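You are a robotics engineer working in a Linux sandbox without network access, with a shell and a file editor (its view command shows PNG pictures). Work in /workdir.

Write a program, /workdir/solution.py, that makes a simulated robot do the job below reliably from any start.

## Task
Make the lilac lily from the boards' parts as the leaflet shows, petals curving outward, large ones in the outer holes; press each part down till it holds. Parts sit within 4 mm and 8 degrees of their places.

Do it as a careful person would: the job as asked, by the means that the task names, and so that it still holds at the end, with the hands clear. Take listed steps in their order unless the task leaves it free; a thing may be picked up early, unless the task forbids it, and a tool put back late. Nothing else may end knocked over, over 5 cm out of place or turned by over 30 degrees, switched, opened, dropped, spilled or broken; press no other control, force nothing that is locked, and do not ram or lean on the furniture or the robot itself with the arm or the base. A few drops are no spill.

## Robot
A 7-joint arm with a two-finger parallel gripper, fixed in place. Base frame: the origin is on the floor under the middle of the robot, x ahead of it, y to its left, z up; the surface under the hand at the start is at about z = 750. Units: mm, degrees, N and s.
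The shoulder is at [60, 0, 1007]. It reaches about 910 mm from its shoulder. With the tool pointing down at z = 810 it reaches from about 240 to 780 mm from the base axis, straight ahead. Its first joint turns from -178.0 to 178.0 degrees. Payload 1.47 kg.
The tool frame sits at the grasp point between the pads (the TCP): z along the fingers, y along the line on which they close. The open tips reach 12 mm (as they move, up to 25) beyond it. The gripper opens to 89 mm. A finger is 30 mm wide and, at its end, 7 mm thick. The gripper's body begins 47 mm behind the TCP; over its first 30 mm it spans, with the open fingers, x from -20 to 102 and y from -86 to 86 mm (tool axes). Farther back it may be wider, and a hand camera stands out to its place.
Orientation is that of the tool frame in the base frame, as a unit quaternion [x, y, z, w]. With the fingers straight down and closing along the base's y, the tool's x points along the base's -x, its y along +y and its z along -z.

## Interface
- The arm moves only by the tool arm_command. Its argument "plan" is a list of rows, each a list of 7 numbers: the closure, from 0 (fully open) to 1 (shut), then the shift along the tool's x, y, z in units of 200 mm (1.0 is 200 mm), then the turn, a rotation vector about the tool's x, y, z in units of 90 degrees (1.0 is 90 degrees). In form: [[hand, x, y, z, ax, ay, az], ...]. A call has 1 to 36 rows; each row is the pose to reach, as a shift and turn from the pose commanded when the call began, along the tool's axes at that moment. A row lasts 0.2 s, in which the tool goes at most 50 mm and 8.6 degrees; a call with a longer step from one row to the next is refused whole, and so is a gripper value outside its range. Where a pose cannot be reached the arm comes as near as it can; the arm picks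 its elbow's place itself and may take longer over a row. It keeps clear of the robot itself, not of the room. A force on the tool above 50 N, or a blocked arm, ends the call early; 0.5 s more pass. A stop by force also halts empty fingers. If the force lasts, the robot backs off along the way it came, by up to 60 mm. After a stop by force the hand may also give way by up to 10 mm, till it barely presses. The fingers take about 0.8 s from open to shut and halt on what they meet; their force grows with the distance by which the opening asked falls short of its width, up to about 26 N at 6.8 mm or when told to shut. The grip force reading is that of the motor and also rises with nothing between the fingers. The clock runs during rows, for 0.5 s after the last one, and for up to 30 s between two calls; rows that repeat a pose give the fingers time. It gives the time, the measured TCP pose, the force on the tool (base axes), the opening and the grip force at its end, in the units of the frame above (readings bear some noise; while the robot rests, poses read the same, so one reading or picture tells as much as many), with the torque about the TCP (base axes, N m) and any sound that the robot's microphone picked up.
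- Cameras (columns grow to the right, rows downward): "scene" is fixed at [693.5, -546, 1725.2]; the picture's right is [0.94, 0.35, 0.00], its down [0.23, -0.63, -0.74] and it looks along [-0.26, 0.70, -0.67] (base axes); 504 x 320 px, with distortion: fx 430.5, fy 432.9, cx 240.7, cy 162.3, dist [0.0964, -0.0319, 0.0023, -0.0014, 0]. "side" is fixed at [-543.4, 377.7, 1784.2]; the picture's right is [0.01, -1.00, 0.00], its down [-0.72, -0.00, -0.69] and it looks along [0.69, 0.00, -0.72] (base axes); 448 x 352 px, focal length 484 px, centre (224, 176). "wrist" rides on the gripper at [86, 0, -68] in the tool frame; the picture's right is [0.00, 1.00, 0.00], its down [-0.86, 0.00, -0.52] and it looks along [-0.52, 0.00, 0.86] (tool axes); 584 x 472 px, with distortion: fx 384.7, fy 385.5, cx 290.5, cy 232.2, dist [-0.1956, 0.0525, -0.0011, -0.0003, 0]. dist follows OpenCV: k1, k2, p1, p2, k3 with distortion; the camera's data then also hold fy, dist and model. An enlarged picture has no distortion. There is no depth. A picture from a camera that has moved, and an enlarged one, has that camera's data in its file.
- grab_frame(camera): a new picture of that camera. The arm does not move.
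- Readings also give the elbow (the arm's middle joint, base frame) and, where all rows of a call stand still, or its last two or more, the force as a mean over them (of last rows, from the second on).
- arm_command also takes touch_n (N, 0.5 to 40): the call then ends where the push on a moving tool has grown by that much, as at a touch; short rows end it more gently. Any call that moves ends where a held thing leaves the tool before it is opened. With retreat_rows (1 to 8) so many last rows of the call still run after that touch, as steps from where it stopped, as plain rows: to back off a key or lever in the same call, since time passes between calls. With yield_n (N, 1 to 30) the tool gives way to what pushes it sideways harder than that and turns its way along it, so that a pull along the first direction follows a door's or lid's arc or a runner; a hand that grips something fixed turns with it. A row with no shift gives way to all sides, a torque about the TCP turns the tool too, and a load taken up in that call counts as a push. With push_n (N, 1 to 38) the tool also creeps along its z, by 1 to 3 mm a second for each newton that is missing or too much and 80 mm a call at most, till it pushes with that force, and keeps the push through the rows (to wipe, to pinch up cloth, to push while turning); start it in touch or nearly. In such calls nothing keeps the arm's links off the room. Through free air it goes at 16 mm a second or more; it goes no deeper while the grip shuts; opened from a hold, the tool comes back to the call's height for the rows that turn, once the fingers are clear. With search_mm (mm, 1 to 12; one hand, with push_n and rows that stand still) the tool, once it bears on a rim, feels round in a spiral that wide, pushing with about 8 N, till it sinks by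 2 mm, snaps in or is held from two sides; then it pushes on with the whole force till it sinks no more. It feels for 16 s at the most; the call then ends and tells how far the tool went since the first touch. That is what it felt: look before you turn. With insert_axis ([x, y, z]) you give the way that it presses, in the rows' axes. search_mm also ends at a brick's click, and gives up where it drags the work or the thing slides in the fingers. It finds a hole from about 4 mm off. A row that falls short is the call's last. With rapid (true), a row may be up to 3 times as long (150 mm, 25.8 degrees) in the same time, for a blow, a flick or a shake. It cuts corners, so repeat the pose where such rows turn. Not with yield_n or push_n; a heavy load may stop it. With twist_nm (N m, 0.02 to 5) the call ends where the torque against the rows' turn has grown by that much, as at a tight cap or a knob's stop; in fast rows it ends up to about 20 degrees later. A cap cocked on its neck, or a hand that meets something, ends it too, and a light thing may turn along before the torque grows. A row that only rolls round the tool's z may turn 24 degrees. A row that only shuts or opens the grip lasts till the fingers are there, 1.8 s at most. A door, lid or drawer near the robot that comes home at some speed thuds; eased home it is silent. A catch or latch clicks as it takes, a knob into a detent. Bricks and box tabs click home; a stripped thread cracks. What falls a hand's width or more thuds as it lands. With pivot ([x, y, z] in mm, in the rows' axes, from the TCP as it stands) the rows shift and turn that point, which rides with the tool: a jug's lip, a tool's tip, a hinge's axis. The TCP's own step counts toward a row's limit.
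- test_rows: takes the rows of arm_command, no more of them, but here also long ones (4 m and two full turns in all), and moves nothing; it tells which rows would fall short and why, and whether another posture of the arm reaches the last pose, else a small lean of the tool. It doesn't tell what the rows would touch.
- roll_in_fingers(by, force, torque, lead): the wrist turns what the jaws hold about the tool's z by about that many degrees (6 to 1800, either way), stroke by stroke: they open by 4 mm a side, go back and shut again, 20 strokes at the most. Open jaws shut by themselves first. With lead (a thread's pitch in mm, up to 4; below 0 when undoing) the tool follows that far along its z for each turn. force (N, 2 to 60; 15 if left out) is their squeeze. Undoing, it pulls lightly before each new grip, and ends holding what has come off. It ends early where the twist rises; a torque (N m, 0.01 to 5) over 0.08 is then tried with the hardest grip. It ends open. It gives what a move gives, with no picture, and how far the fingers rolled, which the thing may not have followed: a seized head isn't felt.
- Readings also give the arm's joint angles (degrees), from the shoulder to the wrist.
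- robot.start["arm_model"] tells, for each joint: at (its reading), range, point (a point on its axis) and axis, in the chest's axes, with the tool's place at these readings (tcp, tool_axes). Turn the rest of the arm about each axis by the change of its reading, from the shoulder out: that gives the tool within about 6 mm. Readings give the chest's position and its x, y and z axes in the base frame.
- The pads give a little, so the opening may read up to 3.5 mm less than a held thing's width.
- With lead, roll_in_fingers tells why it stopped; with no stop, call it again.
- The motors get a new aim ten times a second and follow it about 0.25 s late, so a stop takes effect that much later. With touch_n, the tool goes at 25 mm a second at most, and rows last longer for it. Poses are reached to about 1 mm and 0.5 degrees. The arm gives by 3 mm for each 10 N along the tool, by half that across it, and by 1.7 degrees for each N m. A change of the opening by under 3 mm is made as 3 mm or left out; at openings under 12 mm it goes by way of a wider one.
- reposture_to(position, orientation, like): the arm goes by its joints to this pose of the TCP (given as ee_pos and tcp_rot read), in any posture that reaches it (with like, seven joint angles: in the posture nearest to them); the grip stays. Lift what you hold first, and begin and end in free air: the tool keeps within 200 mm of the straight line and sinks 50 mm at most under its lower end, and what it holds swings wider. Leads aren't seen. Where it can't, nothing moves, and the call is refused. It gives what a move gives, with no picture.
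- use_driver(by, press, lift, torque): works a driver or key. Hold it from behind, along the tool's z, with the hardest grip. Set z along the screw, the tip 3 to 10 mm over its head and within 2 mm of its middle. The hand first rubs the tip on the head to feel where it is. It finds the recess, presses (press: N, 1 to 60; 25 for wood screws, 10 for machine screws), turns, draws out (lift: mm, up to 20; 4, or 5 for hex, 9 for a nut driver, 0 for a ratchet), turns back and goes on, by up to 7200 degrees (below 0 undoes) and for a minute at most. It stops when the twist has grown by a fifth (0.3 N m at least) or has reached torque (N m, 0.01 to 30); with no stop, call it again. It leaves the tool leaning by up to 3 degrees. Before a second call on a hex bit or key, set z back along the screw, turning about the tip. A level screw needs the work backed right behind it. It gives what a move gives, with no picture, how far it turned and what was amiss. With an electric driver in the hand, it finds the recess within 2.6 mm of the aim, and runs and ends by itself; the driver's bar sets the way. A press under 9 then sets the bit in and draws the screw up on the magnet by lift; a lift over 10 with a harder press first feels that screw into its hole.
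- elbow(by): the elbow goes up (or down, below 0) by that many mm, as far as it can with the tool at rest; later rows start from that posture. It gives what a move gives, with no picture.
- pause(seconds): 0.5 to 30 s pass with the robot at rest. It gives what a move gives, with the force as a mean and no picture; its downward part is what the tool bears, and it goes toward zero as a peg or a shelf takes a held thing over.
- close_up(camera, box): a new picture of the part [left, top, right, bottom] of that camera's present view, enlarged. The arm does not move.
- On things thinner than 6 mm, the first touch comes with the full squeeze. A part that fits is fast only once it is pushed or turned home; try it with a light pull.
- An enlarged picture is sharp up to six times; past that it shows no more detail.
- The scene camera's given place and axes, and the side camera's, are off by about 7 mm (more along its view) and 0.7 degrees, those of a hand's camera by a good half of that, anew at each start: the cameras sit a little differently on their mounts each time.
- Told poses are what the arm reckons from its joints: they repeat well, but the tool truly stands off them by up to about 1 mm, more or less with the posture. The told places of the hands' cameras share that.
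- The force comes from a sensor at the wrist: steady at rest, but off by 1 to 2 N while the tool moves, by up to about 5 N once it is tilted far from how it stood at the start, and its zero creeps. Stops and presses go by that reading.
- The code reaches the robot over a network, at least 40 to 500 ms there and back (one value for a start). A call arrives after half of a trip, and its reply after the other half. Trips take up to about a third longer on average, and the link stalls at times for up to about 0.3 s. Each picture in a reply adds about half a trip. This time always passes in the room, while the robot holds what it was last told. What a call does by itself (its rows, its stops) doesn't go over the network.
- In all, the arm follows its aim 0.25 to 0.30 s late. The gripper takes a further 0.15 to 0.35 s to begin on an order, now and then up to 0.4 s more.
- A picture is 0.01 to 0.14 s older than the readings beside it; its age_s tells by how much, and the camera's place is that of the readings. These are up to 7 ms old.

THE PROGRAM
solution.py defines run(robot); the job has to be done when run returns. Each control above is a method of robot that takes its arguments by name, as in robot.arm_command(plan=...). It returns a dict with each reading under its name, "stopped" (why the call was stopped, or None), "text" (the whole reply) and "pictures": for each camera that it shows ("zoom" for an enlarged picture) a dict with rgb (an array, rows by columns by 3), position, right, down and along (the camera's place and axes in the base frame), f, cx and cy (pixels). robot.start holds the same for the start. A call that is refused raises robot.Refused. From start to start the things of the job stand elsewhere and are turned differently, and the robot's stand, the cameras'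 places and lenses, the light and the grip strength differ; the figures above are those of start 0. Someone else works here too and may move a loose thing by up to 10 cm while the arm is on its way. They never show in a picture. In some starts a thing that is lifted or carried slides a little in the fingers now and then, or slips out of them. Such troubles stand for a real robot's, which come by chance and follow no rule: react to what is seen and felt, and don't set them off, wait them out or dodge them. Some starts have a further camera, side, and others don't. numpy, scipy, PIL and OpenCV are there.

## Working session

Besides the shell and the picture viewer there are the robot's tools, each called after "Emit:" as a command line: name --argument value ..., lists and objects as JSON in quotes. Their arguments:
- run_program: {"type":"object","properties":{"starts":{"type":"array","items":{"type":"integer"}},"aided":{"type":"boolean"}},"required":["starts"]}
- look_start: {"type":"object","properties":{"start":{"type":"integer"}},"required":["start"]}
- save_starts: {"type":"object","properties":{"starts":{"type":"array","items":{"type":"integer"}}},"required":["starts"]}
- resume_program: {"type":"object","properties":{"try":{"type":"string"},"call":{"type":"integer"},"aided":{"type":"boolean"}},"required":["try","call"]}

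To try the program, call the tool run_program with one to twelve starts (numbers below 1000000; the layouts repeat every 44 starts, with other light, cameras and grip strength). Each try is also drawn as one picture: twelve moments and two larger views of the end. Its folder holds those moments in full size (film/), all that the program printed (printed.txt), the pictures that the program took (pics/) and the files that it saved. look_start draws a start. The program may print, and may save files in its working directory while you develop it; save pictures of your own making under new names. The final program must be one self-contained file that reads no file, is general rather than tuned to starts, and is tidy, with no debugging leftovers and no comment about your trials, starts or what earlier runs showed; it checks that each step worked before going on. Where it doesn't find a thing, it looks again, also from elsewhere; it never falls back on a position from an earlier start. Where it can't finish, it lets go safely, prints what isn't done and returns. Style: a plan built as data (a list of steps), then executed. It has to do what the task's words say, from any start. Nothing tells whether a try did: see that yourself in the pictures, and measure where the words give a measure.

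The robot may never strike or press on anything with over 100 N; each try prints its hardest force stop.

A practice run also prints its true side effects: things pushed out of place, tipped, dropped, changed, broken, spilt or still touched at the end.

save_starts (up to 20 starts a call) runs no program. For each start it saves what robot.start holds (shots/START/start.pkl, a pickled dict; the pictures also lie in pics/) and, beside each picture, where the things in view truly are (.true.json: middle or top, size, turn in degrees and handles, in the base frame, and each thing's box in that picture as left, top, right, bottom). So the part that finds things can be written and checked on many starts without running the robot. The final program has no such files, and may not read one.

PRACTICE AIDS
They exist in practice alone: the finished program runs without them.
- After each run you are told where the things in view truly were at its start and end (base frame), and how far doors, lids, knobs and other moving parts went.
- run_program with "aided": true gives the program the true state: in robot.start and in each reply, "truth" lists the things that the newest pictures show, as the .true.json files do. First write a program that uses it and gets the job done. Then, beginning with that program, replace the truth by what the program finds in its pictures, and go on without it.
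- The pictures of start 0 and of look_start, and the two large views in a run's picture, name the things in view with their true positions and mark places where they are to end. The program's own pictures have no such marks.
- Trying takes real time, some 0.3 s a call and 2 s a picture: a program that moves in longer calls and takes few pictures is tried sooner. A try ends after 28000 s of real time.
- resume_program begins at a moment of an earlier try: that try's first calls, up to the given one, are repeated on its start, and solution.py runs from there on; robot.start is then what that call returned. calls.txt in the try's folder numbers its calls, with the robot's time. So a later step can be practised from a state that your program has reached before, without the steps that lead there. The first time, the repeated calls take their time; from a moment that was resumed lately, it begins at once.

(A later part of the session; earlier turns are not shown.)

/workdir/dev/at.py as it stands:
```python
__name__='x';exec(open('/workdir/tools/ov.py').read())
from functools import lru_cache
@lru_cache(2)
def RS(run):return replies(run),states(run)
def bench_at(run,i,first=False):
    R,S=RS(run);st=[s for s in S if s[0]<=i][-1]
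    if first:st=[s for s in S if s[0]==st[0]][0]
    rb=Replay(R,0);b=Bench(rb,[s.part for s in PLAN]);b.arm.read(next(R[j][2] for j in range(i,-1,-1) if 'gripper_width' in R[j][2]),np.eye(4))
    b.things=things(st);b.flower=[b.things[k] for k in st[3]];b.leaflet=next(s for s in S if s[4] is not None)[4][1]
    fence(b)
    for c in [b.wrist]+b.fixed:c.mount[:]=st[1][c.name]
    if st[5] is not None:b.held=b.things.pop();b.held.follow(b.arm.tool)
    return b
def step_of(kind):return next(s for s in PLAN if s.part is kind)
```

```bash
cd /workdir && cat src/40_arm.py src/25_kinds.py src/60_grips.py src/90_plan.py
```

```text
# ---------------------------------------------------------------- free space

class Setback(Exception):
    """Something did not go as planned, and can be tried again."""


class Stuck(Exception):
    """There is no way to go on."""


def hand_height(tool, opening):
    low, high, margin = hand_boxes(opening)
    up = tool[2, :3] * [1, -np.sign(tool[2, 1]), 1]
    return (tool[2, 3] + np.minimum(low * up, high * up).sum(1) - TABLE - 2 * margin).min()


class Space:
    """Tells how much room the hand, the arm and a carried part have among given points."""

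    def __init__(self, points):
        self.points, self.columns = points, points.T.copy()
        self.tree = cKDTree(points)

    def hand_gap(self, tool, opening, sweep=0, closing=False):
        """With sweep, also on the way in along the tool's z; with closing, also between the pads."""
        low, high, margin = hand_boxes(opening)
        low[:, 2] -= sweep
        if closing:
            low[0, 1] = -high[0, 1]
        x, y, z = tool[:3, :3].T @ self.columns - (tool[:3, 3] @ tool[:3, :3])[:, None]
        y = abs(y)
        near = (z < 45) & (y < 115) & (abs(x) < np.where(z < -22, 140, 35))
        gaps = [np.maximum(low[:, k, None] - v[near], v[near] - high[:, k, None])
                for k, v in enumerate((x, y, z))]
        return (np.maximum(np.maximum(*gaps[:2]), gaps[2]) - margin[:, None]).min(initial=20)

    def hand_room(self, tool, opening, sweep=0, closing=False):
        height = hand_height(tool, opening)
        return height if height < 0 else min(height, self.hand_gap(tool, opening, sweep, closing))

    def way_out(self, tool, opening):
        """How far the hand has to draw back to be clear."""
        return next((back for back in range(20, 110, 10) if self.hand_gap(
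            tool @ shift(-back * Z), opening, closing=True) > 13), 110)

    def arm_room(self, q):
        tool, elbow, wrist = forward(q)
        centres = np.stack([tool[..., :3, 3] - back * tool[..., :3, 2] for back in (180, 245)]
                           + [wrist + t * (elbow - wrist) for t in np.linspace(0, 1, 6)], -2)
        reach = self.tree.query(centres, distance_upper_bound=120)[0]
        radii = np.r_[52, 55, 70, 60, 70, 80, 90, 90]
        return (np.minimum(reach, centres[..., 2] - TABLE - 15) - radii).min(-1)

    def part_gap(self, points):
        return self.tree.query(points, distance_upper_bound=40)[0].min(initial=40)

    def part_room(self, points):
        return min(self.part_gap(points), points[:, 2].min() - TABLE)

    def posture(self, tool, near, then=()):
        """Good joint angles for a pose, from which straight moves reach the poses that follow."""
        options = postures(tool)
        if len(options):
            options = options[self.arm_room(options) > 12]
        cost = awkwardness(options) + 0.1 * abs(options - near).sum(1)
        for q in options[cost.argsort()[:9:4]]:
            end = q
            for goal in then:
                end = track(end, goal)
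                if end is None or self.arm_room(end) < 5 or abs(end - q).max() > 50:
                    break
            else:
                return q
        return None

    def room_along(self, start, end, opening, load):
        q = np.linspace(start, end, int(np.ceil(abs(end - start).max() / 2.5)) + 1)
        room = self.arm_room(q).min()
        for tool in forward(q)[0]:
            room = min(room, self.hand_room(tool, opening, closing=True))
            if load is not None:
                room = min(room, self.part_room(apply(tool, load)))
            if room < 0:
                break
        return room

    def route(self, start, end, opening, load=None, hazard=None):
        """Postures to go through, by the shortest way that has room and is safe for a load."""
        anchors = np.unique(np.round([start, end, tucked(start), tucked(end)], 1), axis=0)
        stops = np.vstack([start, end, *map(detours, anchors)])
        rooms = np.array([self.room_along(q, q, opening, load) for q in stops])
        stops, rooms = (a[(rooms > 12) | (np.arange(len(rooms)) < 2)] for a in (stops, rooms))
        wanted = (np.minimum.outer(rooms, rooms) - 2).clip(1, 15)
        legs = abs(stops[:, None] - stops).max(-1)
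        if load is not None:
            legs *= 1 + hazard(stops[:, None], stops, load.mean(0)) / 30
        legs += 25 * (1 - np.eye(len(stops))) + 4 * (15 - wanted)
        queue, reached = [(0, 0, [0])], set()
        while queue:
            _, cost, way = heappop(queue)
            before, last = ([0] + way)[-2:]
            if last not in reached and self.room_along(
                    stops[before], stops[last], opening, load) > wanted[before, last]:
                if last == 1:
                    return list(stops[way[1:]])
                reached.add(last)
                for stop, leg in enumerate(legs[last]):
                    rest = abs(stops[stop] - end).max() + 25 * (stop != 1)
                    heappush(queue, (cost + leg + rest, cost + leg, way + [stop]))
        return None


def detours(q):
    """Postures with the tool drawn back, aside, up or in from where it is, or the whole arm raised."""
    tool = forward(q)[0]
    inward = -unit(tool[:3, 3] * [1, 1, 0])
    offsets = [-80 * tool[:3, 2], *(spin(2, range(60, 360, 60))[:, :3, :3] @ inward * 80)]
    offsets += [max(0, TABLE + height - tool[2, 3]) * Z + way * inward
                for height, way in product((0, 170, 260, 370), (0, 70, 160, -70))]
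    found = [track(q, shift(offset) @ tool) for offset in np.unique(np.round(offsets), axis=0)]
    raised = (q - np.outer((7, 18), np.eye(7)[1])).clip(JOINT_LOW)
    return [tucked(q), *raised] + [other for other in found if other is not None and other is not q]


def tucked(q):
    return np.array([heading(forward(q)[0][:3, 3] - SHOULDER), 0, 0, 90, 0, 90, q[6]])


# ---------------------------------------------------------------- the arm

class Arm:
    """The robot's controls, in poses of the base frame."""

    def __init__(self, robot):
        self.robot = robot
        self.snaps = 0
        self.read(robot.start, np.eye(4))
        self.asked = self.opening

    def read(self, reply, aim):
        self.reply = reply
        self.tool = frame(Rotation.from_quat(reply["tcp_rot"]).as_matrix(), reply["ee_pos"])
        arrived = length((aim - self.tool)[:3, 3]) < 2.5 and turn_between(aim, self.tool) < 1.5
        self.aim = aim if arrived and not reply.get("stopped") else self.tool
        self.joints = np.array(reply["joint angles"], float)
        self.force = np.array(reply["ft_force"], float)
        self.opening, self.squeeze = reply["gripper_width"], reply["gripper_force"]
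        self.snaps += str(reply.get("heard")).count("snap") - str(reply.get("heard")).count("pop")

    def rows(self, motions, **options):
        closure = float(np.clip(1 - self.asked / OPEN, 0, 1))
        plan = [[closure, *(motion / [200, 200, 200, 90, 90, 90]).tolist()] for motion in motions]
        self.read(self.robot.arm_command(plan=plan, **options), self.aim @ twist(motions[-1]))
        return not self.reply["stopped"]

    def fingers(self, opening):
        if opening != self.asked:
            self.asked = opening
            self.rows(np.zeros((1, 6)))

    def move(self, goal, step=30, **options):
        """Goes straight to a pose, by so many mm a row; tells whether nothing stopped it."""
        motion = untwist(inverse(self.aim) @ goal)
        count = int(min(36, max(length(motion[:3]) / step, length(motion[3:]) / 7.5) + 1))
        return self.rows(np.outer(np.arange(1, count + 1) / count, motion), **options)

    def move_by(self, offset, step=30, **options):
        return self.move(shift(offset) @ self.aim, step, **options)

    def press(self, force, unloaded, **options):
        """Presses down, then eases off; `unloaded` is the upward force that is read in free air."""
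        self.rows(np.zeros((6, 6)), push_n=float(np.clip(force + unloaded, 1, 38)),
                  insert_axis=(-self.tool[2, :3]).tolist(), **options)
        for _ in range(4):
            if self.force[2] - unloaded > 4:
                self.move_by((self.force[2] - unloaded) / 3.2 * Z)
        self.aim = self.tool

    def swing(self, q, splits=2):
        """Goes by the joints, in halves where the whole way is too curved or is refused."""
        if abs(q - self.joints).max() < 0.5:
            return True
        tools = forward(np.linspace(self.joints, q, 15))[0]
        path, goal = tools[:, :3, 3], tools[-1]
        sag = min(path[0, 2], path[-1, 2]) - path[:, 2].min()
        bow = length(path - np.linspace(path[0], path[-1], 15)).max()
        if sag < 35 and bow < 150:
            try:
                self.read(self.robot.reposture_to(
                    position=goal[:3, 3].tolist(), like=q.tolist(),
                    orientation=Rotation.from_matrix(goal[:3, :3]).as_quat().tolist()), goal)
                return not self.reply["stopped"]
            except self.robot.Refused:
                pass
        if not splits:
            end = track(self.joints, goal)
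            return end is not None and abs(end - q).max() < 20 and self.move(goal, 45)
        return self.swing((self.joints + q) / 2, splits - 1) and self.swing(q, splits - 1)


class Camera:
    """Takes views with one of the robot's cameras."""

    def __init__(self, arm, name):
        self.arm, self.name, self.lens = arm, name, arm.robot.start["pictures"][name]
        self.fixed = name != "wrist"
        self.mount = np.eye(4)
        self.doubt = np.array((8, 8, 15, 1, 1, 1) if self.fixed else (4, 4, 6, 0.5, 0.5, 0.5))

    @property
    def told(self):
        return camera_pose(self.lens) if self.fixed else self.arm.tool @ CAMERA

    def box_around(self, points):
        lens, size = self.lens, np.array(self.lens["rgb"].shape[1::-1])
        seen = apply(inverse(self.told @ self.mount), points)
        rays = (seen[:, :2] / np.maximum(seen[:, 2:], 1)).clip(-1, 1)
        bulge = np.polyval([*lens.get("dist", [0, 0])[1::-1], 1], length(rays) ** 2)
        pixels = (rays * bulge[:, None] * lens["f"] + [lens["cx"], lens["cy"]]).clip(0, size)
        half = (np.ptp(pixels, axis=0) / 2 + (8 if self.fixed else 45)).clip(size / 12, size / 2)
        middle = ((pixels.min(0) + pixels.max(0)) / 2).clip(half, size - half)
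        return np.r_[middle - half, middle + half].astype(int).tolist()

    def view(self, points, screens=np.zeros((0, 4))):
        """A view enlarged to the points; `screens` are balls that may stand in the way."""
        arm = self.arm
        reply = arm.robot.close_up(camera=self.name, box=self.box_around(points))
        view = View(reply["pictures"]["zoom"], self.told, self.mount, points.mean(0))
        view.mark_hand(arm.tool, hand_corners(arm.opening)[:, :None if self.fixed else 4])
        if self.fixed:
            view.mark_balls(np.vstack([arm_balls(arm.joints), screens]))
        return view

# ---------------------------------------------------------------- the things of the job

def lilac(view):
    r, g, b = view.channels
    return (r + b > 2.22 * g + 4) & (b > 0.93 * r)


def green(view):
    r, g, b = view.channels
    return (r + b < 1.58 * g - 2) & (r < 0.87 * g)


def wood(view):
    r, g, b = view.channels
    return (r - b > 0.34 * g + 3) & (r > 1.06 * g) & (r < 1.8 * g)


def greyness(view):
    """The brightness of pixels that have no colour, else 0."""
    r, g, b = view.channels
    return g * ((abs(r - b) < 0.29 * g) & (abs(r + b - 2 * g) < 0.2 * g))


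def pale(view):
    return greyness(view) > np.clip(1.8 * np.percentile(view.channels[1], 15), 65, 110)


def white(view):
    """Slender things that are grey or white and brighter than the table around them, or lilac."""
    grey, size = greyness(view), min(250, int(50 * view.scale))
    ground = cv2.medianBlur(grey.astype(np.uint8), size | 1)
    found = ((grey > 1.3 * ground + 5) & (grey > 45) | lilac(view)).astype(np.uint8)
    brush = cv2.getStructuringElement(cv2.MORPH_ELLIPSE, (size // 17 | 3,) * 2)
    return cv2.morphologyEx(cv2.medianBlur(found, 3), cv2.MORPH_CLOSE, brush)


def ring(radius, first, height):
    return [apply(spin(2, first + yaw), [radius, 0, height]) for yaw in (0, 120, 240)]


def board():
    return Shape().box((-120, -75, 0), (120, 75, 8), 5)


# How far a thing may be from where it is thought to be: shifts, turns, squash.
LOOSE = (15, 15, 15, 20, 20, 20, 0)
FLAT = (15, 15, 0.1, 0.05, 0.05, 10, 0)
SETTLED = (0.3, 0.3, 0.2, 0.02, 0.02, 0.5, 0)
NUDGED = (1, 1, 1, 3, 3, 3, 0)
GRIPPED = (1, 0.7, 2, 3, 3, 3, 0.03)
CARRIED = (1, 0.3, 2, 0.1, 3, 0.1, 0.03)

# likely: the share of its outline that has to match for a thing to count as seen.
Kind = namedtuple("Kind", "name colour shape freedom likely", defaults=[0.45])
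HOLDER = Kind("holder", pale, Shape().turned([(55, 10), (55, 15), (54, 16), (13, 16), (13, 50)], 64)
              .drilled([(0, 0, 47.5)]), FLAT)
PETAL_BOARD = Kind("petal board", wood, board().box((-87, 3, 8), (87, 27, 26))
                   .box((-87, -57, 8), (87, -33, 26))
                   .drilled(list(product((-75, 0, 75), (15, -45), [24.5]))), FLAT)
STEM_BOARD = Kind("stem board", wood, board().box((-97, 23, 8), (-73, 47, 36))
                  .box((58, -52, 8), (82, -28, 26)).box((33, 36, 8), (37, 40, 24))
                  .box((-12, -37, 8), (-8, -33, 24))
                  .drilled([(-85, 35, 34.5), (70, -40, 24.5)]), FLAT)
STEM = Kind("stem", green, Shape().turned([(3, 0), (3, 25), (3, 53), (6, 59), (6, 75), (3, 75.1),
                                           (3, 95), (3, 115), (3, 139), (2.2, 140)]), LOOSE)
LEAVES = Kind("leaf pair", green, Shape().turned([(7, 0), (7, 10), (7, 20)], 24)
              .blade(LEAF_BLADE, 90).blade(LEAF_BLADE, -90).drilled([(0, 0, 18.5)]), LOOSE)
CALYX = Kind("calyx", green, Shape().turned([(7.5, 0), (7.5, 10), (23, 18), (23, 38)], 40)
             .drilled(ring(16.5, 90, 36.5) + ring(10.5, 30, 36.5) + [(0, 0, 36.5)]), LOOSE)
LARGE = Kind("large petal", lilac, Shape().turned(PEG).blade(LARGE_BLADE), LOOSE)
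SMALL = Kind("small petal", lilac, Shape().turned(PEG).blade(SMALL_BLADE), LOOSE)
STAMENS = Kind("stamen bunch", white,
               Shape().turned(PEG + [(3, 40), (3, 56), (9.5, 92), (10, 100), (8, 104)]), LOOSE, 0.3)


class Thing:
    """One thing of a kind. Between the fingers of `tool` it is squashed to `scale`."""

    def __init__(self, kind, pose, tool=np.eye(4), scale=1.0):
        self.kind, self.pose, self.tool, self.scale = kind, pose, tool, scale

    def follow(self, tool):
        self.pose, self.tool = tool @ inverse(self.tool) @ self.pose, tool

    @property
    def squash(self):
        return self.tool @ np.diag([1, self.scale, 1, 1]) @ inverse(self.tool)

    @property
    def placing(self):
        return self.squash @ self.pose

    @property
    def foot(self):
        """The pose of its lower end, which a squash may shift and lean."""
        placing = self.placing
        return frame((aligning(self.pose[:3, 2], placing[:3, 2]) @ self.pose)[:3, :3], placing[:3, 3])

    @property
    def middle(self):
        return apply(self.pose, self.kind.shape.middle)

    @property
    def skin(self):
        return apply(self.placing, self.kind.shape.skin)



# ---------------------------------------------------------------- ways to hold the parts

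# hold: the tool's pose in the part's frame. lead: the same from its foot, once it is squeezed.
# shut: the opening that is asked for. rolls: the fingers turn the part square to them as they close.
# serves: the most that it is good for.
Grip = namedtuple("Grip", "hold lead width shut rolls serves cost")
MOVE, STAND, HOME = range(3)
BLADES = {LARGE: LARGE_BLADE, SMALL: SMALL_BLADE}
FLATTEST = 0.48


def between_pads(points, tool, opening):
    """Those points, in the tool frame, that the pads would close on."""
    local = apply(inverse(tool), points)
    behind_tips = tip_depth(opening) - local[:, 2]
    return local[(abs(local[:, 0]) < 15) & (behind_tips > 0) & (behind_tips < 38)]


def grips_at(kind, site, leans, depths, shut=0.0, rolls=False, serves=HOME, cost=0):
    """Grips that close along a site's y, lean from its -z and reach beyond it by the depths."""
    grips = []
    for lean, depth, flip in product(leans, depths, (0, 180)):
        tool = site @ spin(1, 180 + lean) @ spin(2, flip) @ shift((depth - tip_depth(16)) * Z)
        across = between_pads(kind.shape.skin, tool @ shift(rolls * (19 - depth) * Z), 16)[:, 1]
        width = np.ptp(across)
        hold = tool @ shift([0, across.min() + width / 2, tip_depth(16) - tip_depth(width)])
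        lead = inverse(Thing(kind, np.eye(4), hold, FLATTEST).foot) @ hold
        grips.append(Grip(hold, lead, width, shut * width, rolls, serves,
                          cost + 1.5 * (max(depths) - depth)))
    return grips


def face_site(blade, station):
    spine, normal = blade_spine(blade)
    return shift(spine[station]) @ aligning(-Y, normal[station])


def edge_site(blade, station):
    return shift(apply(face_site(blade, station), -4 * Y)) @ spin(2, 90)


def both_ways(*angles):
    return sorted({sign * angle for angle in angles for sign in (1, -1)})


def round_grips(kind, height, leans, depths, **how):
    return [grip for yaw in range(0, 180, 15) for grip in grips_at(
        kind, shift(height * Z) @ spin(2, yaw), both_ways(*leans), depths, **how)]


def petal_grips(kind, edges, reach):
    """A petal is pressed home by its edges; the pads have to reach so far over its widest place."""
    blade, grips = BLADES[kind], []
    for station in (3, 4, 5, 6, 7, 9):
        depths = [depth for depth in range(-6, 9, 2) if depth + blade.widths[station] > 7]
        grips += grips_at(kind, face_site(blade, station), both_ways(55, 65, 75, 90, 115), depths,
                          rolls=True, serves=STAND if station < 9 else MOVE, cost=4 * abs(station - 5))
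    for station in edges:
        for grip in grips_at(kind, edge_site(blade, station), range(-150, 151, 15), (2, 5, 8, 11, 14)):
            x, _, z = apply(inverse(grip.hold), edge_site(blade, 7)[:3, 3])
            cover = min(tip_depth(grip.width) - z, 19 - abs(x))
            grips.append(grip._replace(serves=HOME if cover > reach else STAND,
                                       cost=2.5 * max(0, 12 - cover)))
    return grips


def leaf_grips():
    """The leaf pair is held lightly, as its bore closes in a firm grip."""
    grips = grips_at(LEAVES, shift(10 * Z), both_ways(0, 15, 30, 45, 150, 180), (-4, -1, 2, 5), shut=0.87)
    grips = [grip for grip in grips if grip.width < 15]
    for yaw in (90, -90):
        grips += grips_at(LEAVES, spin(2, yaw) @ face_site(LEAF_BLADE, 5), both_ways(70, 90),
                          (0, 3, 6, 9), shut=0.55, rolls=True, cost=20)
    return grips


def rough_grips(part):
    """Firm grips on any stretch of a part as it lies, to take it to where it can be gripped well."""
    shape, level, grips = part.kind.shape, frame(part.pose[:3, :3].T), []
    for point, yaw, tilt in product(shape.sample(14), range(0, 180, 30), (0, 30, -30)):
        site = shift(point) @ level @ spin(2, yaw) @ spin(0, tilt)
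        for grip in grips_at(part.kind, site, both_ways(0, 25, 50), (5, 9), serves=MOVE):
            _, y, z = between_pads(shape.skin, grip.hold, grip.width).T
            contact = max(z[side * y > (side * y).max() - 1.5].min() for side in (1, -1))
            bite = tip_depth(grip.width) - contact
            if grip.width < 50 and bite > 1:
                grips.append(grip._replace(cost=20 + grip.width + 6 * max(0, 7 - bite)))
    return grips


GRIP_MAKERS = {
    STEM: lambda: (round_grips(STEM, 122, (0, 15, 30), [12])
                   + round_grips(STEM, 67, (45, 55, 65), range(-4, 9, 2), cost=15)),
    LEAVES: leaf_grips,
    CALYX: lambda: round_grips(CALYX, 28, (0, 15, 30, 45, 60, 90, 135, 180), (5, 9)),
    LARGE: lambda: petal_grips(LARGE, (4, 6, 7, 8, 9), 9),
    SMALL: lambda: petal_grips(SMALL, (5, 7, 8, 9), -2),
    STAMENS: lambda: round_grips(STAMENS, 92, (0, 15, 30, 45, 55), range(-3, 13, 3))}


@lru_cache
def grips_of(kind):
    return GRIP_MAKERS[kind]()


# ---------------------------------------------------------------- the plan

# A part goes on a base, in one of the places (spot on the base, turn from the thing it is facing),
# goes on or in by depth, and is pressed with so many newtons till it snaps; with 0, it slides home.
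Step = namedtuple("Step", "part base facing places depth press")


def any_turn(height, every=15):
    return [(height * Z, yaw) for yaw in range(0, 360, every)]


def curving_outward(radius, first):
    return [(spot, heading(spot) - 90) for spot in ring(radius, first, 20.5)]


PLAN = [Step(STEM, HOLDER, HOLDER, any_turn(20), 30, 22),
        Step(LEAVES, STEM, STEM, any_turn(75), 65, 0),
        Step(CALYX, STEM, LEAVES, any_turn(126, 60), 14, 26),
        *[Step(LARGE, CALYX, CALYX, curving_outward(16.5, 90), 17.5, 16)] * 3,
        *[Step(SMALL, CALYX, CALYX, curving_outward(10.5, 30), 17.5, 16)] * 3,
        Step(STAMENS, CALYX, CALYX, any_turn(20.5), 17.5, 16)]


def outstanding(bench):
    """The steps whose parts are not in the flower."""
    built = [thing.kind for thing in bench.flower]
    return [step for k, step in enumerate(PLAN) if PLAN[:k + 1].count(step) > built.count(step.part)]


def run(robot):
    bench = Bench(robot, [step.part for step in PLAN])
    florist, step = Florist(bench), PLAN[0]
    try:
        bench.take_stock()
        florist.make_room(step)
        for _ in range(3):
            for step in outstanding(bench):
                florist.carry_out(step)
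            florist.review()
            if not outstanding(bench):
                break
    except (Setback, Stuck) as trouble:
        print(trouble)
    florist.withdraw(step)
    if outstanding(bench):
        print("Not done:", ", ".join(step.part.name for step in outstanding(bench)))
    else:
        print("The lily is complete.")
```

```bash
cd /workdir && ls runs | grep 032; python tools/lg.py 032_start15 318 360 | cut -c1-220
```

```text
032_start13
032_start14
032_start15
032_start18
032_start19
032_start20
032_start21
032_start22
032_start23
032_start25
032_start26
032_start27
321 r1 [249.4 409.1 829.6] F [-1.1 1.5 2.6] w 17.00 27.30
322 r3 [249.5 409 829.6] F [-0.9 1.5 2.6] w 17.00 27.80
327 in_hand 0.86 sc 0.49 large err[1.1 0.2 0.1] tilt 8/7 yaw 13/14
329 < find_again holder err[-0.3 -0.2 -0.3] tilt 0/0 yaw -1/57
331 > line_up calyx [0 16 20] final=True up [0 0 100] yaw 0
334 in_hand 0.78 sc 0.49 large err[-0.3 1.2 1] tilt 11/13 yaw -63/-69
334 < check_hold [-0.5 1.8 -0.2 11.5 2.3 4]
334 fit confirm 0.83 [0.5 -0.2 0.1 0 0 -0] large err[1.1 -0.9 0.4] tilt 0/0 yaw 58/59
339 in_hand 0.74 sc 0.50 large err[-1 0.7 0] tilt 8/9 yaw -65/-67
339 < check_hold [-0.7 2.4 0.3 14 2.2 7]
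339 fit confirm 0.86 [-0.8 0.2 -0.1 0 0 0.1] large err[0.2 -0.8 0.3] tilt 0/0 yaw 58/59
339 < insert [0.9 -0.4 7.9]
340 r5 {touch_n: 4} [583.9 286.5 987.6] F [0.7 2.3 0.2] w 15.50 27.60 TOUCH
340 < lower False h 0.2
341 r6 {push_n: 16.0} [587.1 285.4 979.7] F [5.6 2.9 10.4] w 7.80 27.40
342 r1 [586.5 283 977.2] F [4.6 0.2 4.3] w 5.50 26.30
344 r6 {push_n: 24.0} [584.9 285.7 959.6] F [0.5 1.9 13] w 5.20 26.50
345 r1 [584.4 285.8 959.6] F [0 1.3 7.3] w 5.20 26.20
346 r1 [584 285.7 960.2] F [0.5 1.7 3.9] w 5.20 26.10
348 PRINT large: it did not snap in
350 < find_again holder err[0 -0.8 -0] tilt 0/0 yaw -21/37 cpu 2.3
351 > line_up calyx [0 16 20] final=True up [0 0 100] yaw 0
354 in_hand 0.08 sc 0.48 large err[19.6 0.6 -33.7] tilt 19/73 yaw -86/-141
354 PRINT large: it sits askew in the fingers
356 < find_again holder err[0 -0.8 -0] tilt 0/0 yaw -21/37
360 > line_up board [-12 144 1.3] final=False up [0 -85 51] yaw 135
360 < check_hold [-0.7 2.4 0.3 14 2.2 7]
```

```bash
cd /workdir && python tools/lg.py 032_start15 308 350 v | cut -c1-200; cat dev/holds.py | head -60
```

```text
308 r5 [184.7 406.9 864.8] F [-0.3 0 0] w 38.10 0.20
309 r1 [184.4 406.9 865.1] F [0.1 -0.2 0.1] w 88.80 0.00
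312 fit confirm 0.85 [0.3 -0.4 -0.3 0 0 0.1] board@[244.5 369.7 749.8] err[0.4 -0.3 -0.2] tilt 0/0 yaw -45/-45
312 fit inspect 0.82 large@[254.6 379 759.7] err[0.3 -1.2 0.5] tilt 7/6 yaw 16/16
312 < inspect True [-0.8 -1.1 0.4 -6 2.9 1.4] up [-5.1 -10.5 99.3]
312 < choose_pick large@[254 379 759] err[0.3 -1.2 0.5] tilt 7/6 yaw 16/16 cost 32/0 up [-5.1 -10 99] hold [0 22 71] z [0 0 -100] w 37 open 51 tilt 7
313 . swing [95.3 15.4 13.2 125.2 -49.3 79.9 -78.4] dq 7 dt 2.6 off 1
314 . swing [76.1 7.1 -10.3 119.1 -0.5 60.4 139.8] dq 218 dt 5.1 off 4
317 fit pick_up 0.85 [0.1 0.2 -0.1 0.5 -0.7 -0.9] large@[254.8 379.6 759.3] err[0.7 -0.8 0.4] tilt 6/6 yaw 15/16
318 r1 [251.2 416 898.7] F [-0.4 0 0] w 50.70 0.10
319 r2 [250.2 412.2 863.5] F [-0.2 0 0.1] w 50.70 0.00
320 r9 {touch_n: 5} [249.5 408.7 828.7] F [-0.1 -0.2 0.1] w 50.70 0.10
321 r1 [249.4 409.1 829.6] F [-1.1 1.5 2.6] w 17.00 27.30
322 r3 [249.5 409 829.6] F [-0.9 1.5 2.6] w 17.00 27.80
323 r3 [249.2 408.1 840.3] F [0 -0.2 0.1] w 17.00 28.50
324 r5 [249.9 408 888.5] F [-0.1 -0.2 -0.1] w 17.00 27.50
327 in_hand 0.86 sc 0.49 large@[256.4 378.4 818.3] err[1.1 0.2 0.1] tilt 8/7 yaw 13/14
327 < check_hold [-1.4 0 1.8 1.7 2.1 2.3]
329 < find_again holder@[549.8 266.8 749.7] err[-0.3 -0.2 -0.3] tilt 0/0 yaw -1/57
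330 . swing [61.2 11.7 -47.6 75.5 23.6 82.6 164.2] dq 46 dt 3.5 off 3
331 . swing [62.5 29.1 -48.4 76.2 23 82 164.5] dq 18 dt 1.3 off 2
331 > line_up calyx [0 16 20] final=True up [0 0 100] yaw 0
334 in_hand 0.78 sc 0.49 large@[568.6 264.7 967.1] err[-0.3 1.2 1] tilt 11/13 yaw -63/-69
334 < check_hold [-0.5 1.8 -0.2 11.5 2.3 4]
334 fit confirm 0.83 [0.5 -0.2 0.1 0 0 -0] large@[536.1 275.5 916.9] err[1.1 -0.9 0.4] tilt 0/0 yaw 58/59
335 r5 {touch_n: 4} [583.3 284.6 1015.1] F [-0.1 -0.2 0] w 16.30 27.90
336 r10 {touch_n: 3} [583.5 285.2 995.1] F [-0.1 0 0.3] w 16.30 27.60
336 < lower True h 7.9
339 in_hand 0.74 sc 0.50 large@[567.9 269.4 923.6] err[-1 0.7 0] tilt 8/9 yaw -65/-67
339 < check_hold [-0.7 2.4 0.3 14 2.2 7]
339 fit confirm 0.86 [-0.8 0.2 -0.1 0 0 0.1] large@[535.3 275.6 916.8] err[0.2 -0.8 0.3] tilt 0/0 yaw 58/59
339 < insert [0.9 -0.4 7.9]
340 r5 {touch_n: 4} [583.9 286.5 987.6] F [0.7 2.3 0.2] w 15.50 27.60 TOUCH
340 < lower False h 0.2
341 r6 {push_n: 16.0} [587.1 285.4 979.7] F [5.6 2.9 10.4] w 7.80 27.40
342 r1 [586.5 283 977.2] F [4.6 0.2 4.3] w 5.50 26.30
343 r1 [583.3 283.6 974.4] F [-0.1 0.3 -0.4] w 5.20 26.30
344 r6 {push_n: 24.0} [584.9 285.7 959.6] F [0.5 1.9 13] w 5.20 26.50
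345 r1 [584.4 285.8 959.6] F [0 1.3 7.3] w 5.20 26.20
346 r1 [584 285.7 960.2] F [0.5 1.7 3.9] w 5.20 26.10
347 r9 {touch_n: 5} [584.1 284.4 966.2] F [0 0.1 0.2] w 5.20 26.50
348 r7 [583.4 284.9 1033.9] F [0 0 -0.1] w 5.20 26.20
348 PRINT large: it did not snap in
350 < find_again holder@[556.1 251.2 750] err[0 -0.8 -0] tilt 0/0 yaw -21/37 cpu 2.3
# collects in-hand checks: [(run,[(call,state index,...)])] grouped by grip
exec(open('/workdir/dev/at.py').read())
NAME={'stem':'taped lily','leaf pair':'leaf pair','calyx':'calyx','large petal':'large lily','small petal':'small lily','stamen bunch':'lily stamen'}
def mid(th):c=th.kind.shape.corners;return apply(th.pose,(c.min(0)+c.max(0))/2)
def holds(run):
    R,S=RS(run);L=open(path(run)+'/log.txt').read().split("\n");out=[[]]
    for l in L:
        if '< choose_pick' in l:out.append([])
        if '< check_hold' in l:out[-1].append(int(l.split()[0]))
    return [o for o in out if o]
def truth(R,i,th):
    T=[t for j in (i,i-1,i-2) for t in R[j][2].get('truth',[]) if NAME[th.kind.name] in t['name']]
    return min(T,key=lambda t:length(mid(th)-t['centre'])) if T else None
def tool_at(R,i):
    r=next(R[j][2] for j in range(i,-1,-1) if 'gripper_width' in R[j][2]);return frame(Rotation.from_quat(r['tcp_rot']).as_matrix(),r['ee_pos']),r['gripper_width']
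if len(sys.argv)>1 and sys.argv[1][0]=='0':
  for run in sys.argv[1:]:
    R,S=RS(run)
    for h in holds(run):
        o=[]
        for i in h[:3]:
            st=[s for s in S if s[0]==i][0];th=things(st)[-1];t=truth(R,i,th);tool,w=tool_at(R,i)
            if t is None:break
            o.append((apply(inverse(tool),t['centre']),apply(inverse(tool),mid(th)),w,tool))
        if len(o)==3:print(run[2:],h[0],th.kind.name[:5],'w %.0f'%o[0][2],'true slip',o[1][0]-o[0][0],o[2][0]-o[0][0],'fit slip',o[2][1]-o[0][1],'down',-o[0][3][2,:3])
def views_for(R,S,i,th):
    V=[view_at(R,S,j) for j in (i-2,i-1,i)]
    for v in V:v.distance=length(th.middle-v.pose[:3,3]);v.scale=v.focus/v.distance
    return V
def debias(R):
    "for runs up to 028: moves the tool readings into the cameras' frame"
    A=[]
    for i,(n,k,r) in enumerate(R):
        if n=='close_up' and k['camera']=='wrist':tool=tool_at(R,i)[0];cam=camera_pose(r['pictures']['zoom'])@inverse(CAMERA);A.append(np.r_[(cam-tool)[:3,3],untwist(cam@inverse(tool))[3:]])
    m=np.mean(A,0)
    for n,k,r in R:
        if 'gripper_width' in r:r['ee_pos']=r['ee_pos']+m[:3];r['tcp_rot']=(Rotation.from_rotvec(m[3:],degrees=True)*Rotation.from_quat(r['tcp_rot'])).as_quat()
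```

```bash
cd /workdir && python tools/lg.py 032_start27 556 595 | cut -c1-200; cat dev/trace.py
```

```text
558 in_hand 0.36 sc 0.48 small err[20.7 -6.3 -5.8] tilt 55/81 yaw -34/-58
558 < check_hold [-4 0 -2 -2.2 15.5 -3.7]
560 < find_again holder err[-0.2 0.1 -0.3] tilt 0/0 yaw 0/-171
562 > line_up calyx [-9.1 5.2 20] final=True up [0 0 100] yaw 60
565 in_hand 0.39 sc 0.48 small err[-0.3 -20.6 -4.5] tilt 3/46 yaw -121/-62
565 in_hand 0.46 sc 0.48 small err[-10.6 -16.3 -0.4] tilt 21/46 yaw -119/-62
565 < check_hold [-4 0 -2 -2.2 15.5 -3.7]
565 fit confirm 0.76 [0 -0.3 0.2 0 0 0.2] large err[0.4 0 0.9] tilt 1/0 yaw -178/-178
569 in_hand 0.46 sc 0.48 small err[0.1 -21.9 -0.7] tilt 2/47 yaw -119/-62
569 in_hand 0.46 sc 0.48 small err[0.1 -21.9 -0.7] tilt 2/47 yaw -119/-62
569 < check_hold [-4 0 -2 -2.2 15.5 -3.7]
569 fit confirm 0.77 [0 0.1 0.1 0 0 -0] large err[0.4 0 0.9] tilt 1/0 yaw -178/-178
574 in_hand 0.32 sc 0.48 small err[0.6 -23.3 0.3] tilt 2/47 yaw -119/-61
574 in_hand 0.42 sc 0.48 small err[1.1 -25.1 -11] tilt 4/47 yaw -119/-61
574 < check_hold [-4 0 -2 -2.2 15.5 -3.7]
574 fit confirm 0.74 [0.1 0 -0.1 0 0 0] large err[0.6 0 0.8] tilt 1/0 yaw -178/-178
574 < insert [-0.1 0 8.5]
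575 r6 {touch_n: 4} [515.1 -66.9 1009.4] F [-2.1 0.9 -0.9] w 3.20 24.90 TOUCH
575 < lower False h 6.0
576 r6 {push_n: 15.4} [517 -65.4 995.1] F [0.8 0.8 9.7] w 3.20 25.50
577 r1 [516.5 -65.7 995.1] F [-0.1 1.7 5.9] w 3.20 24.50
578 r1 [515.4 -66 995.1] F [-1 1.4 3.7] w 3.20 24.60
579 r1 [515.3 -66 995.2] F [-2 1.4 2.9] w 3.20 24.60
580 r6 {push_n: 23.4} [518.5 -66.3 980.9] F [-0.7 0.6 17.5] w 3.20 25.50
581 r1 [516.8 -66.2 980.5] F [0 -0.1 9.7] w 3.20 25.00
582 r1 [516.1 -66.1 980.7] F [-0.1 0.6 4.5] w 2.80 25.30
583 r1 [516 -65.9 980.7] F [-1 0.9 3.7] w 2.80 24.80
585 r9 {touch_n: 5} [514.9 -66.5 987] F [-0.4 2 -2.6] w 3.20 25.20
586 PRINT small: it did not snap in
588 < find_again holder err[-0.1 -0.2 -0.2] tilt 0/0 yaw 1/-171
589 > line_up calyx [-9.1 5.2 20] final=True up [0 0 100] yaw 60
592 in_hand 0.15 sc 0.48 small err[4.5 -27.1 -2.4] tilt 7/61 yaw -112/-47
592 in_hand 0.20 sc 0.48 small err[-6.1 -18.7 -5.6] tilt 24/61 yaw -112/-47
592 PRINT small: it sits askew in the fingers
594 < find_again holder err[-0.1 -0.2 -0.2] tilt 0/0 yaw 1/-171

_NAME={'holder':'stem holder','petal board':'petal board','stem board':'stem board','stem':'taped lily','leaf pair':'leaf pair','calyx':'calyx','large petal':'large lily','small petal':'small lily','stamen bunch':'lily stamen'}
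def _err(th):
    c=th.kind.shape.corners;m=(c.min(0)+c.max(0))/2
    if th.kind.freedom is FLAT:m[2]=c[:,2].max()/2
    c=apply(th.pose,m);t=[t for t in _SPY[0].last if _NAME[th.kind.name] in t['name']]
    o='%s@%s'%(th.kind.name,np.round(th.pose[:3,3],1))
    if not t:return o+' tilt %.0f yaw %.0f'%(between(th.pose[:3,2],Z),heading(th.pose[:3,0]))
    t=min(t,key=lambda t:length(c-t['centre']))
    return o+' err%s tilt %.0f/%.0f yaw %.0f/%.0f'%(c-t['centre'],between(th.pose[:3,2],Z),t['tilt'],heading(th.pose[:3,0]),t['yaw'])
_SPY=[];_B=[]
def _state():
    b=_B[0];return [(t.kind.name,t.pose.copy(),t.tool,t.scale) for t in b.things+([b.held] if b.held else [])]
def _wrap(cls,name,after=None,before=None):
    f=getattr(cls,name)
    def g(self,*a,**k):
        if before:log('>',name,before(self,*a,**k))
        t=_time.process_time();r=f(self,*a,**k);t=_time.process_time()-t
        if after:log('<',name,after(self,r,*a,**k),'cpu %.1f'%t if t>1.5 else '')
        if _B:
            b=_B[0];_pickle.dump((_NOW[0],{c.name:c.mount.copy() for c in [b.wrist]+b.fixed},_state(),[b.things.index(t) for t in b.flower],[b.masts,b.leaflet] if name=='take_stock' else None,inverse(b.held.tool)@b.held.pose if b.held else None),_ST);_ST.flush()
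        return r
    setattr(cls,name,g)
_ST=open('states.pkl','wb')
_solve=Fit.solve
import sys as _sys
def _s(self,*a):
    r=_solve(self,*a);c=_sys._getframe(1).f_code.co_name
    if c not in('recognise','best_fit','discover','<genexpr>','<listcomp>','<lambda>'):log('    fit',c,'%.2f'%r,self.motion[:6],'sc %.2f'%self.things[0].scale,_err(self.things[-1]))
    return r
Fit.solve=_s
_bf=best_fit
def best_fit(t,*a,**k):
    r=_bf(t,*a,**k);log('    fit',_sys._getframe(1).f_code.co_name,'%.2f'%r,'sc %.2f'%t.scale,_err(t));return r
_wrap(Bench,'take_stock',lambda s,r:'%s\n      '%[untwist(c.mount) for c in [s.wrist]+s.fixed]+'\n      '.join(map(_err,s.things)))
_wrap(Bench,'look_again',lambda s,r,c,*a:'\n      '.join(_err(t) for t in s.loose_parts() if t.kind.colour is c),lambda s,*a:a[1:])
_wrap(Florist,'choose_pick',lambda s,p,*a:'%s cost %.0f/%.0f up %s hold %s z %s w %.1f open %.0f tilt %.0f'%(_err(p.part),p.cost,p.grip.cost,100*p.part.pose[2,:3],p.grip.hold[:3,3],100*p.grip.hold[:3,2],p.grip.width,p.opening,between(pick_pose(p.part,p.grip)[0][:3,2],-Z)))
_wrap(Florist,'check_hold',lambda s,r,*a:untwist(inverse(s.bench.held.tool)@s.bench.held.pose@s.grip.hold))
_wrap(Florist,'line_up',None,lambda s,seat:'%s %s final=%s up %s yaw %.0f'%(seat.base.kind.name,seat.spot,seat.final,100*seat.turn[2,:3],heading(seat.turn[:3,0])))
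_wrap(Bench,'find_again',lambda s,r,b,*a:_err(s.group(b)[0]))
_wrap(Florist,'lower',lambda s,r,seat,*a:'%s h %.1f'%(r,s.foot_offset(seat)[2]))
_wrap(Florist,'insert',lambda s,r,seat,*a:s.foot_offset(seat))
_wrap(Florist,'inspect',lambda s,r,part,seat,*a:'%s %s up %s'%(part in s.bench.flower or (not seat.final and part in s.bench.things and length((part.pose-seat.pose)[:3,3])<5),untwist(inverse(seat.pose)@part.pose),100*part.pose[2,:3]))
_wrap(Florist,'carry_out',lambda s,r,st:'======== %s %s'%(st.part.name,r))
_print=print
def print(*a):_print('%d %.0fs'%tuple(_NOW),*a);log('PRINT',*a)
_init=Bench.__init__
def _i(s,*a):_init(s,*a);_B.append(s)
Bench.__init__=_i
_run=run
def run(robot):
    _SPY.append(Spy(robot))
    try:_run(_SPY[0])
    except _Enough:print('time limit')
```

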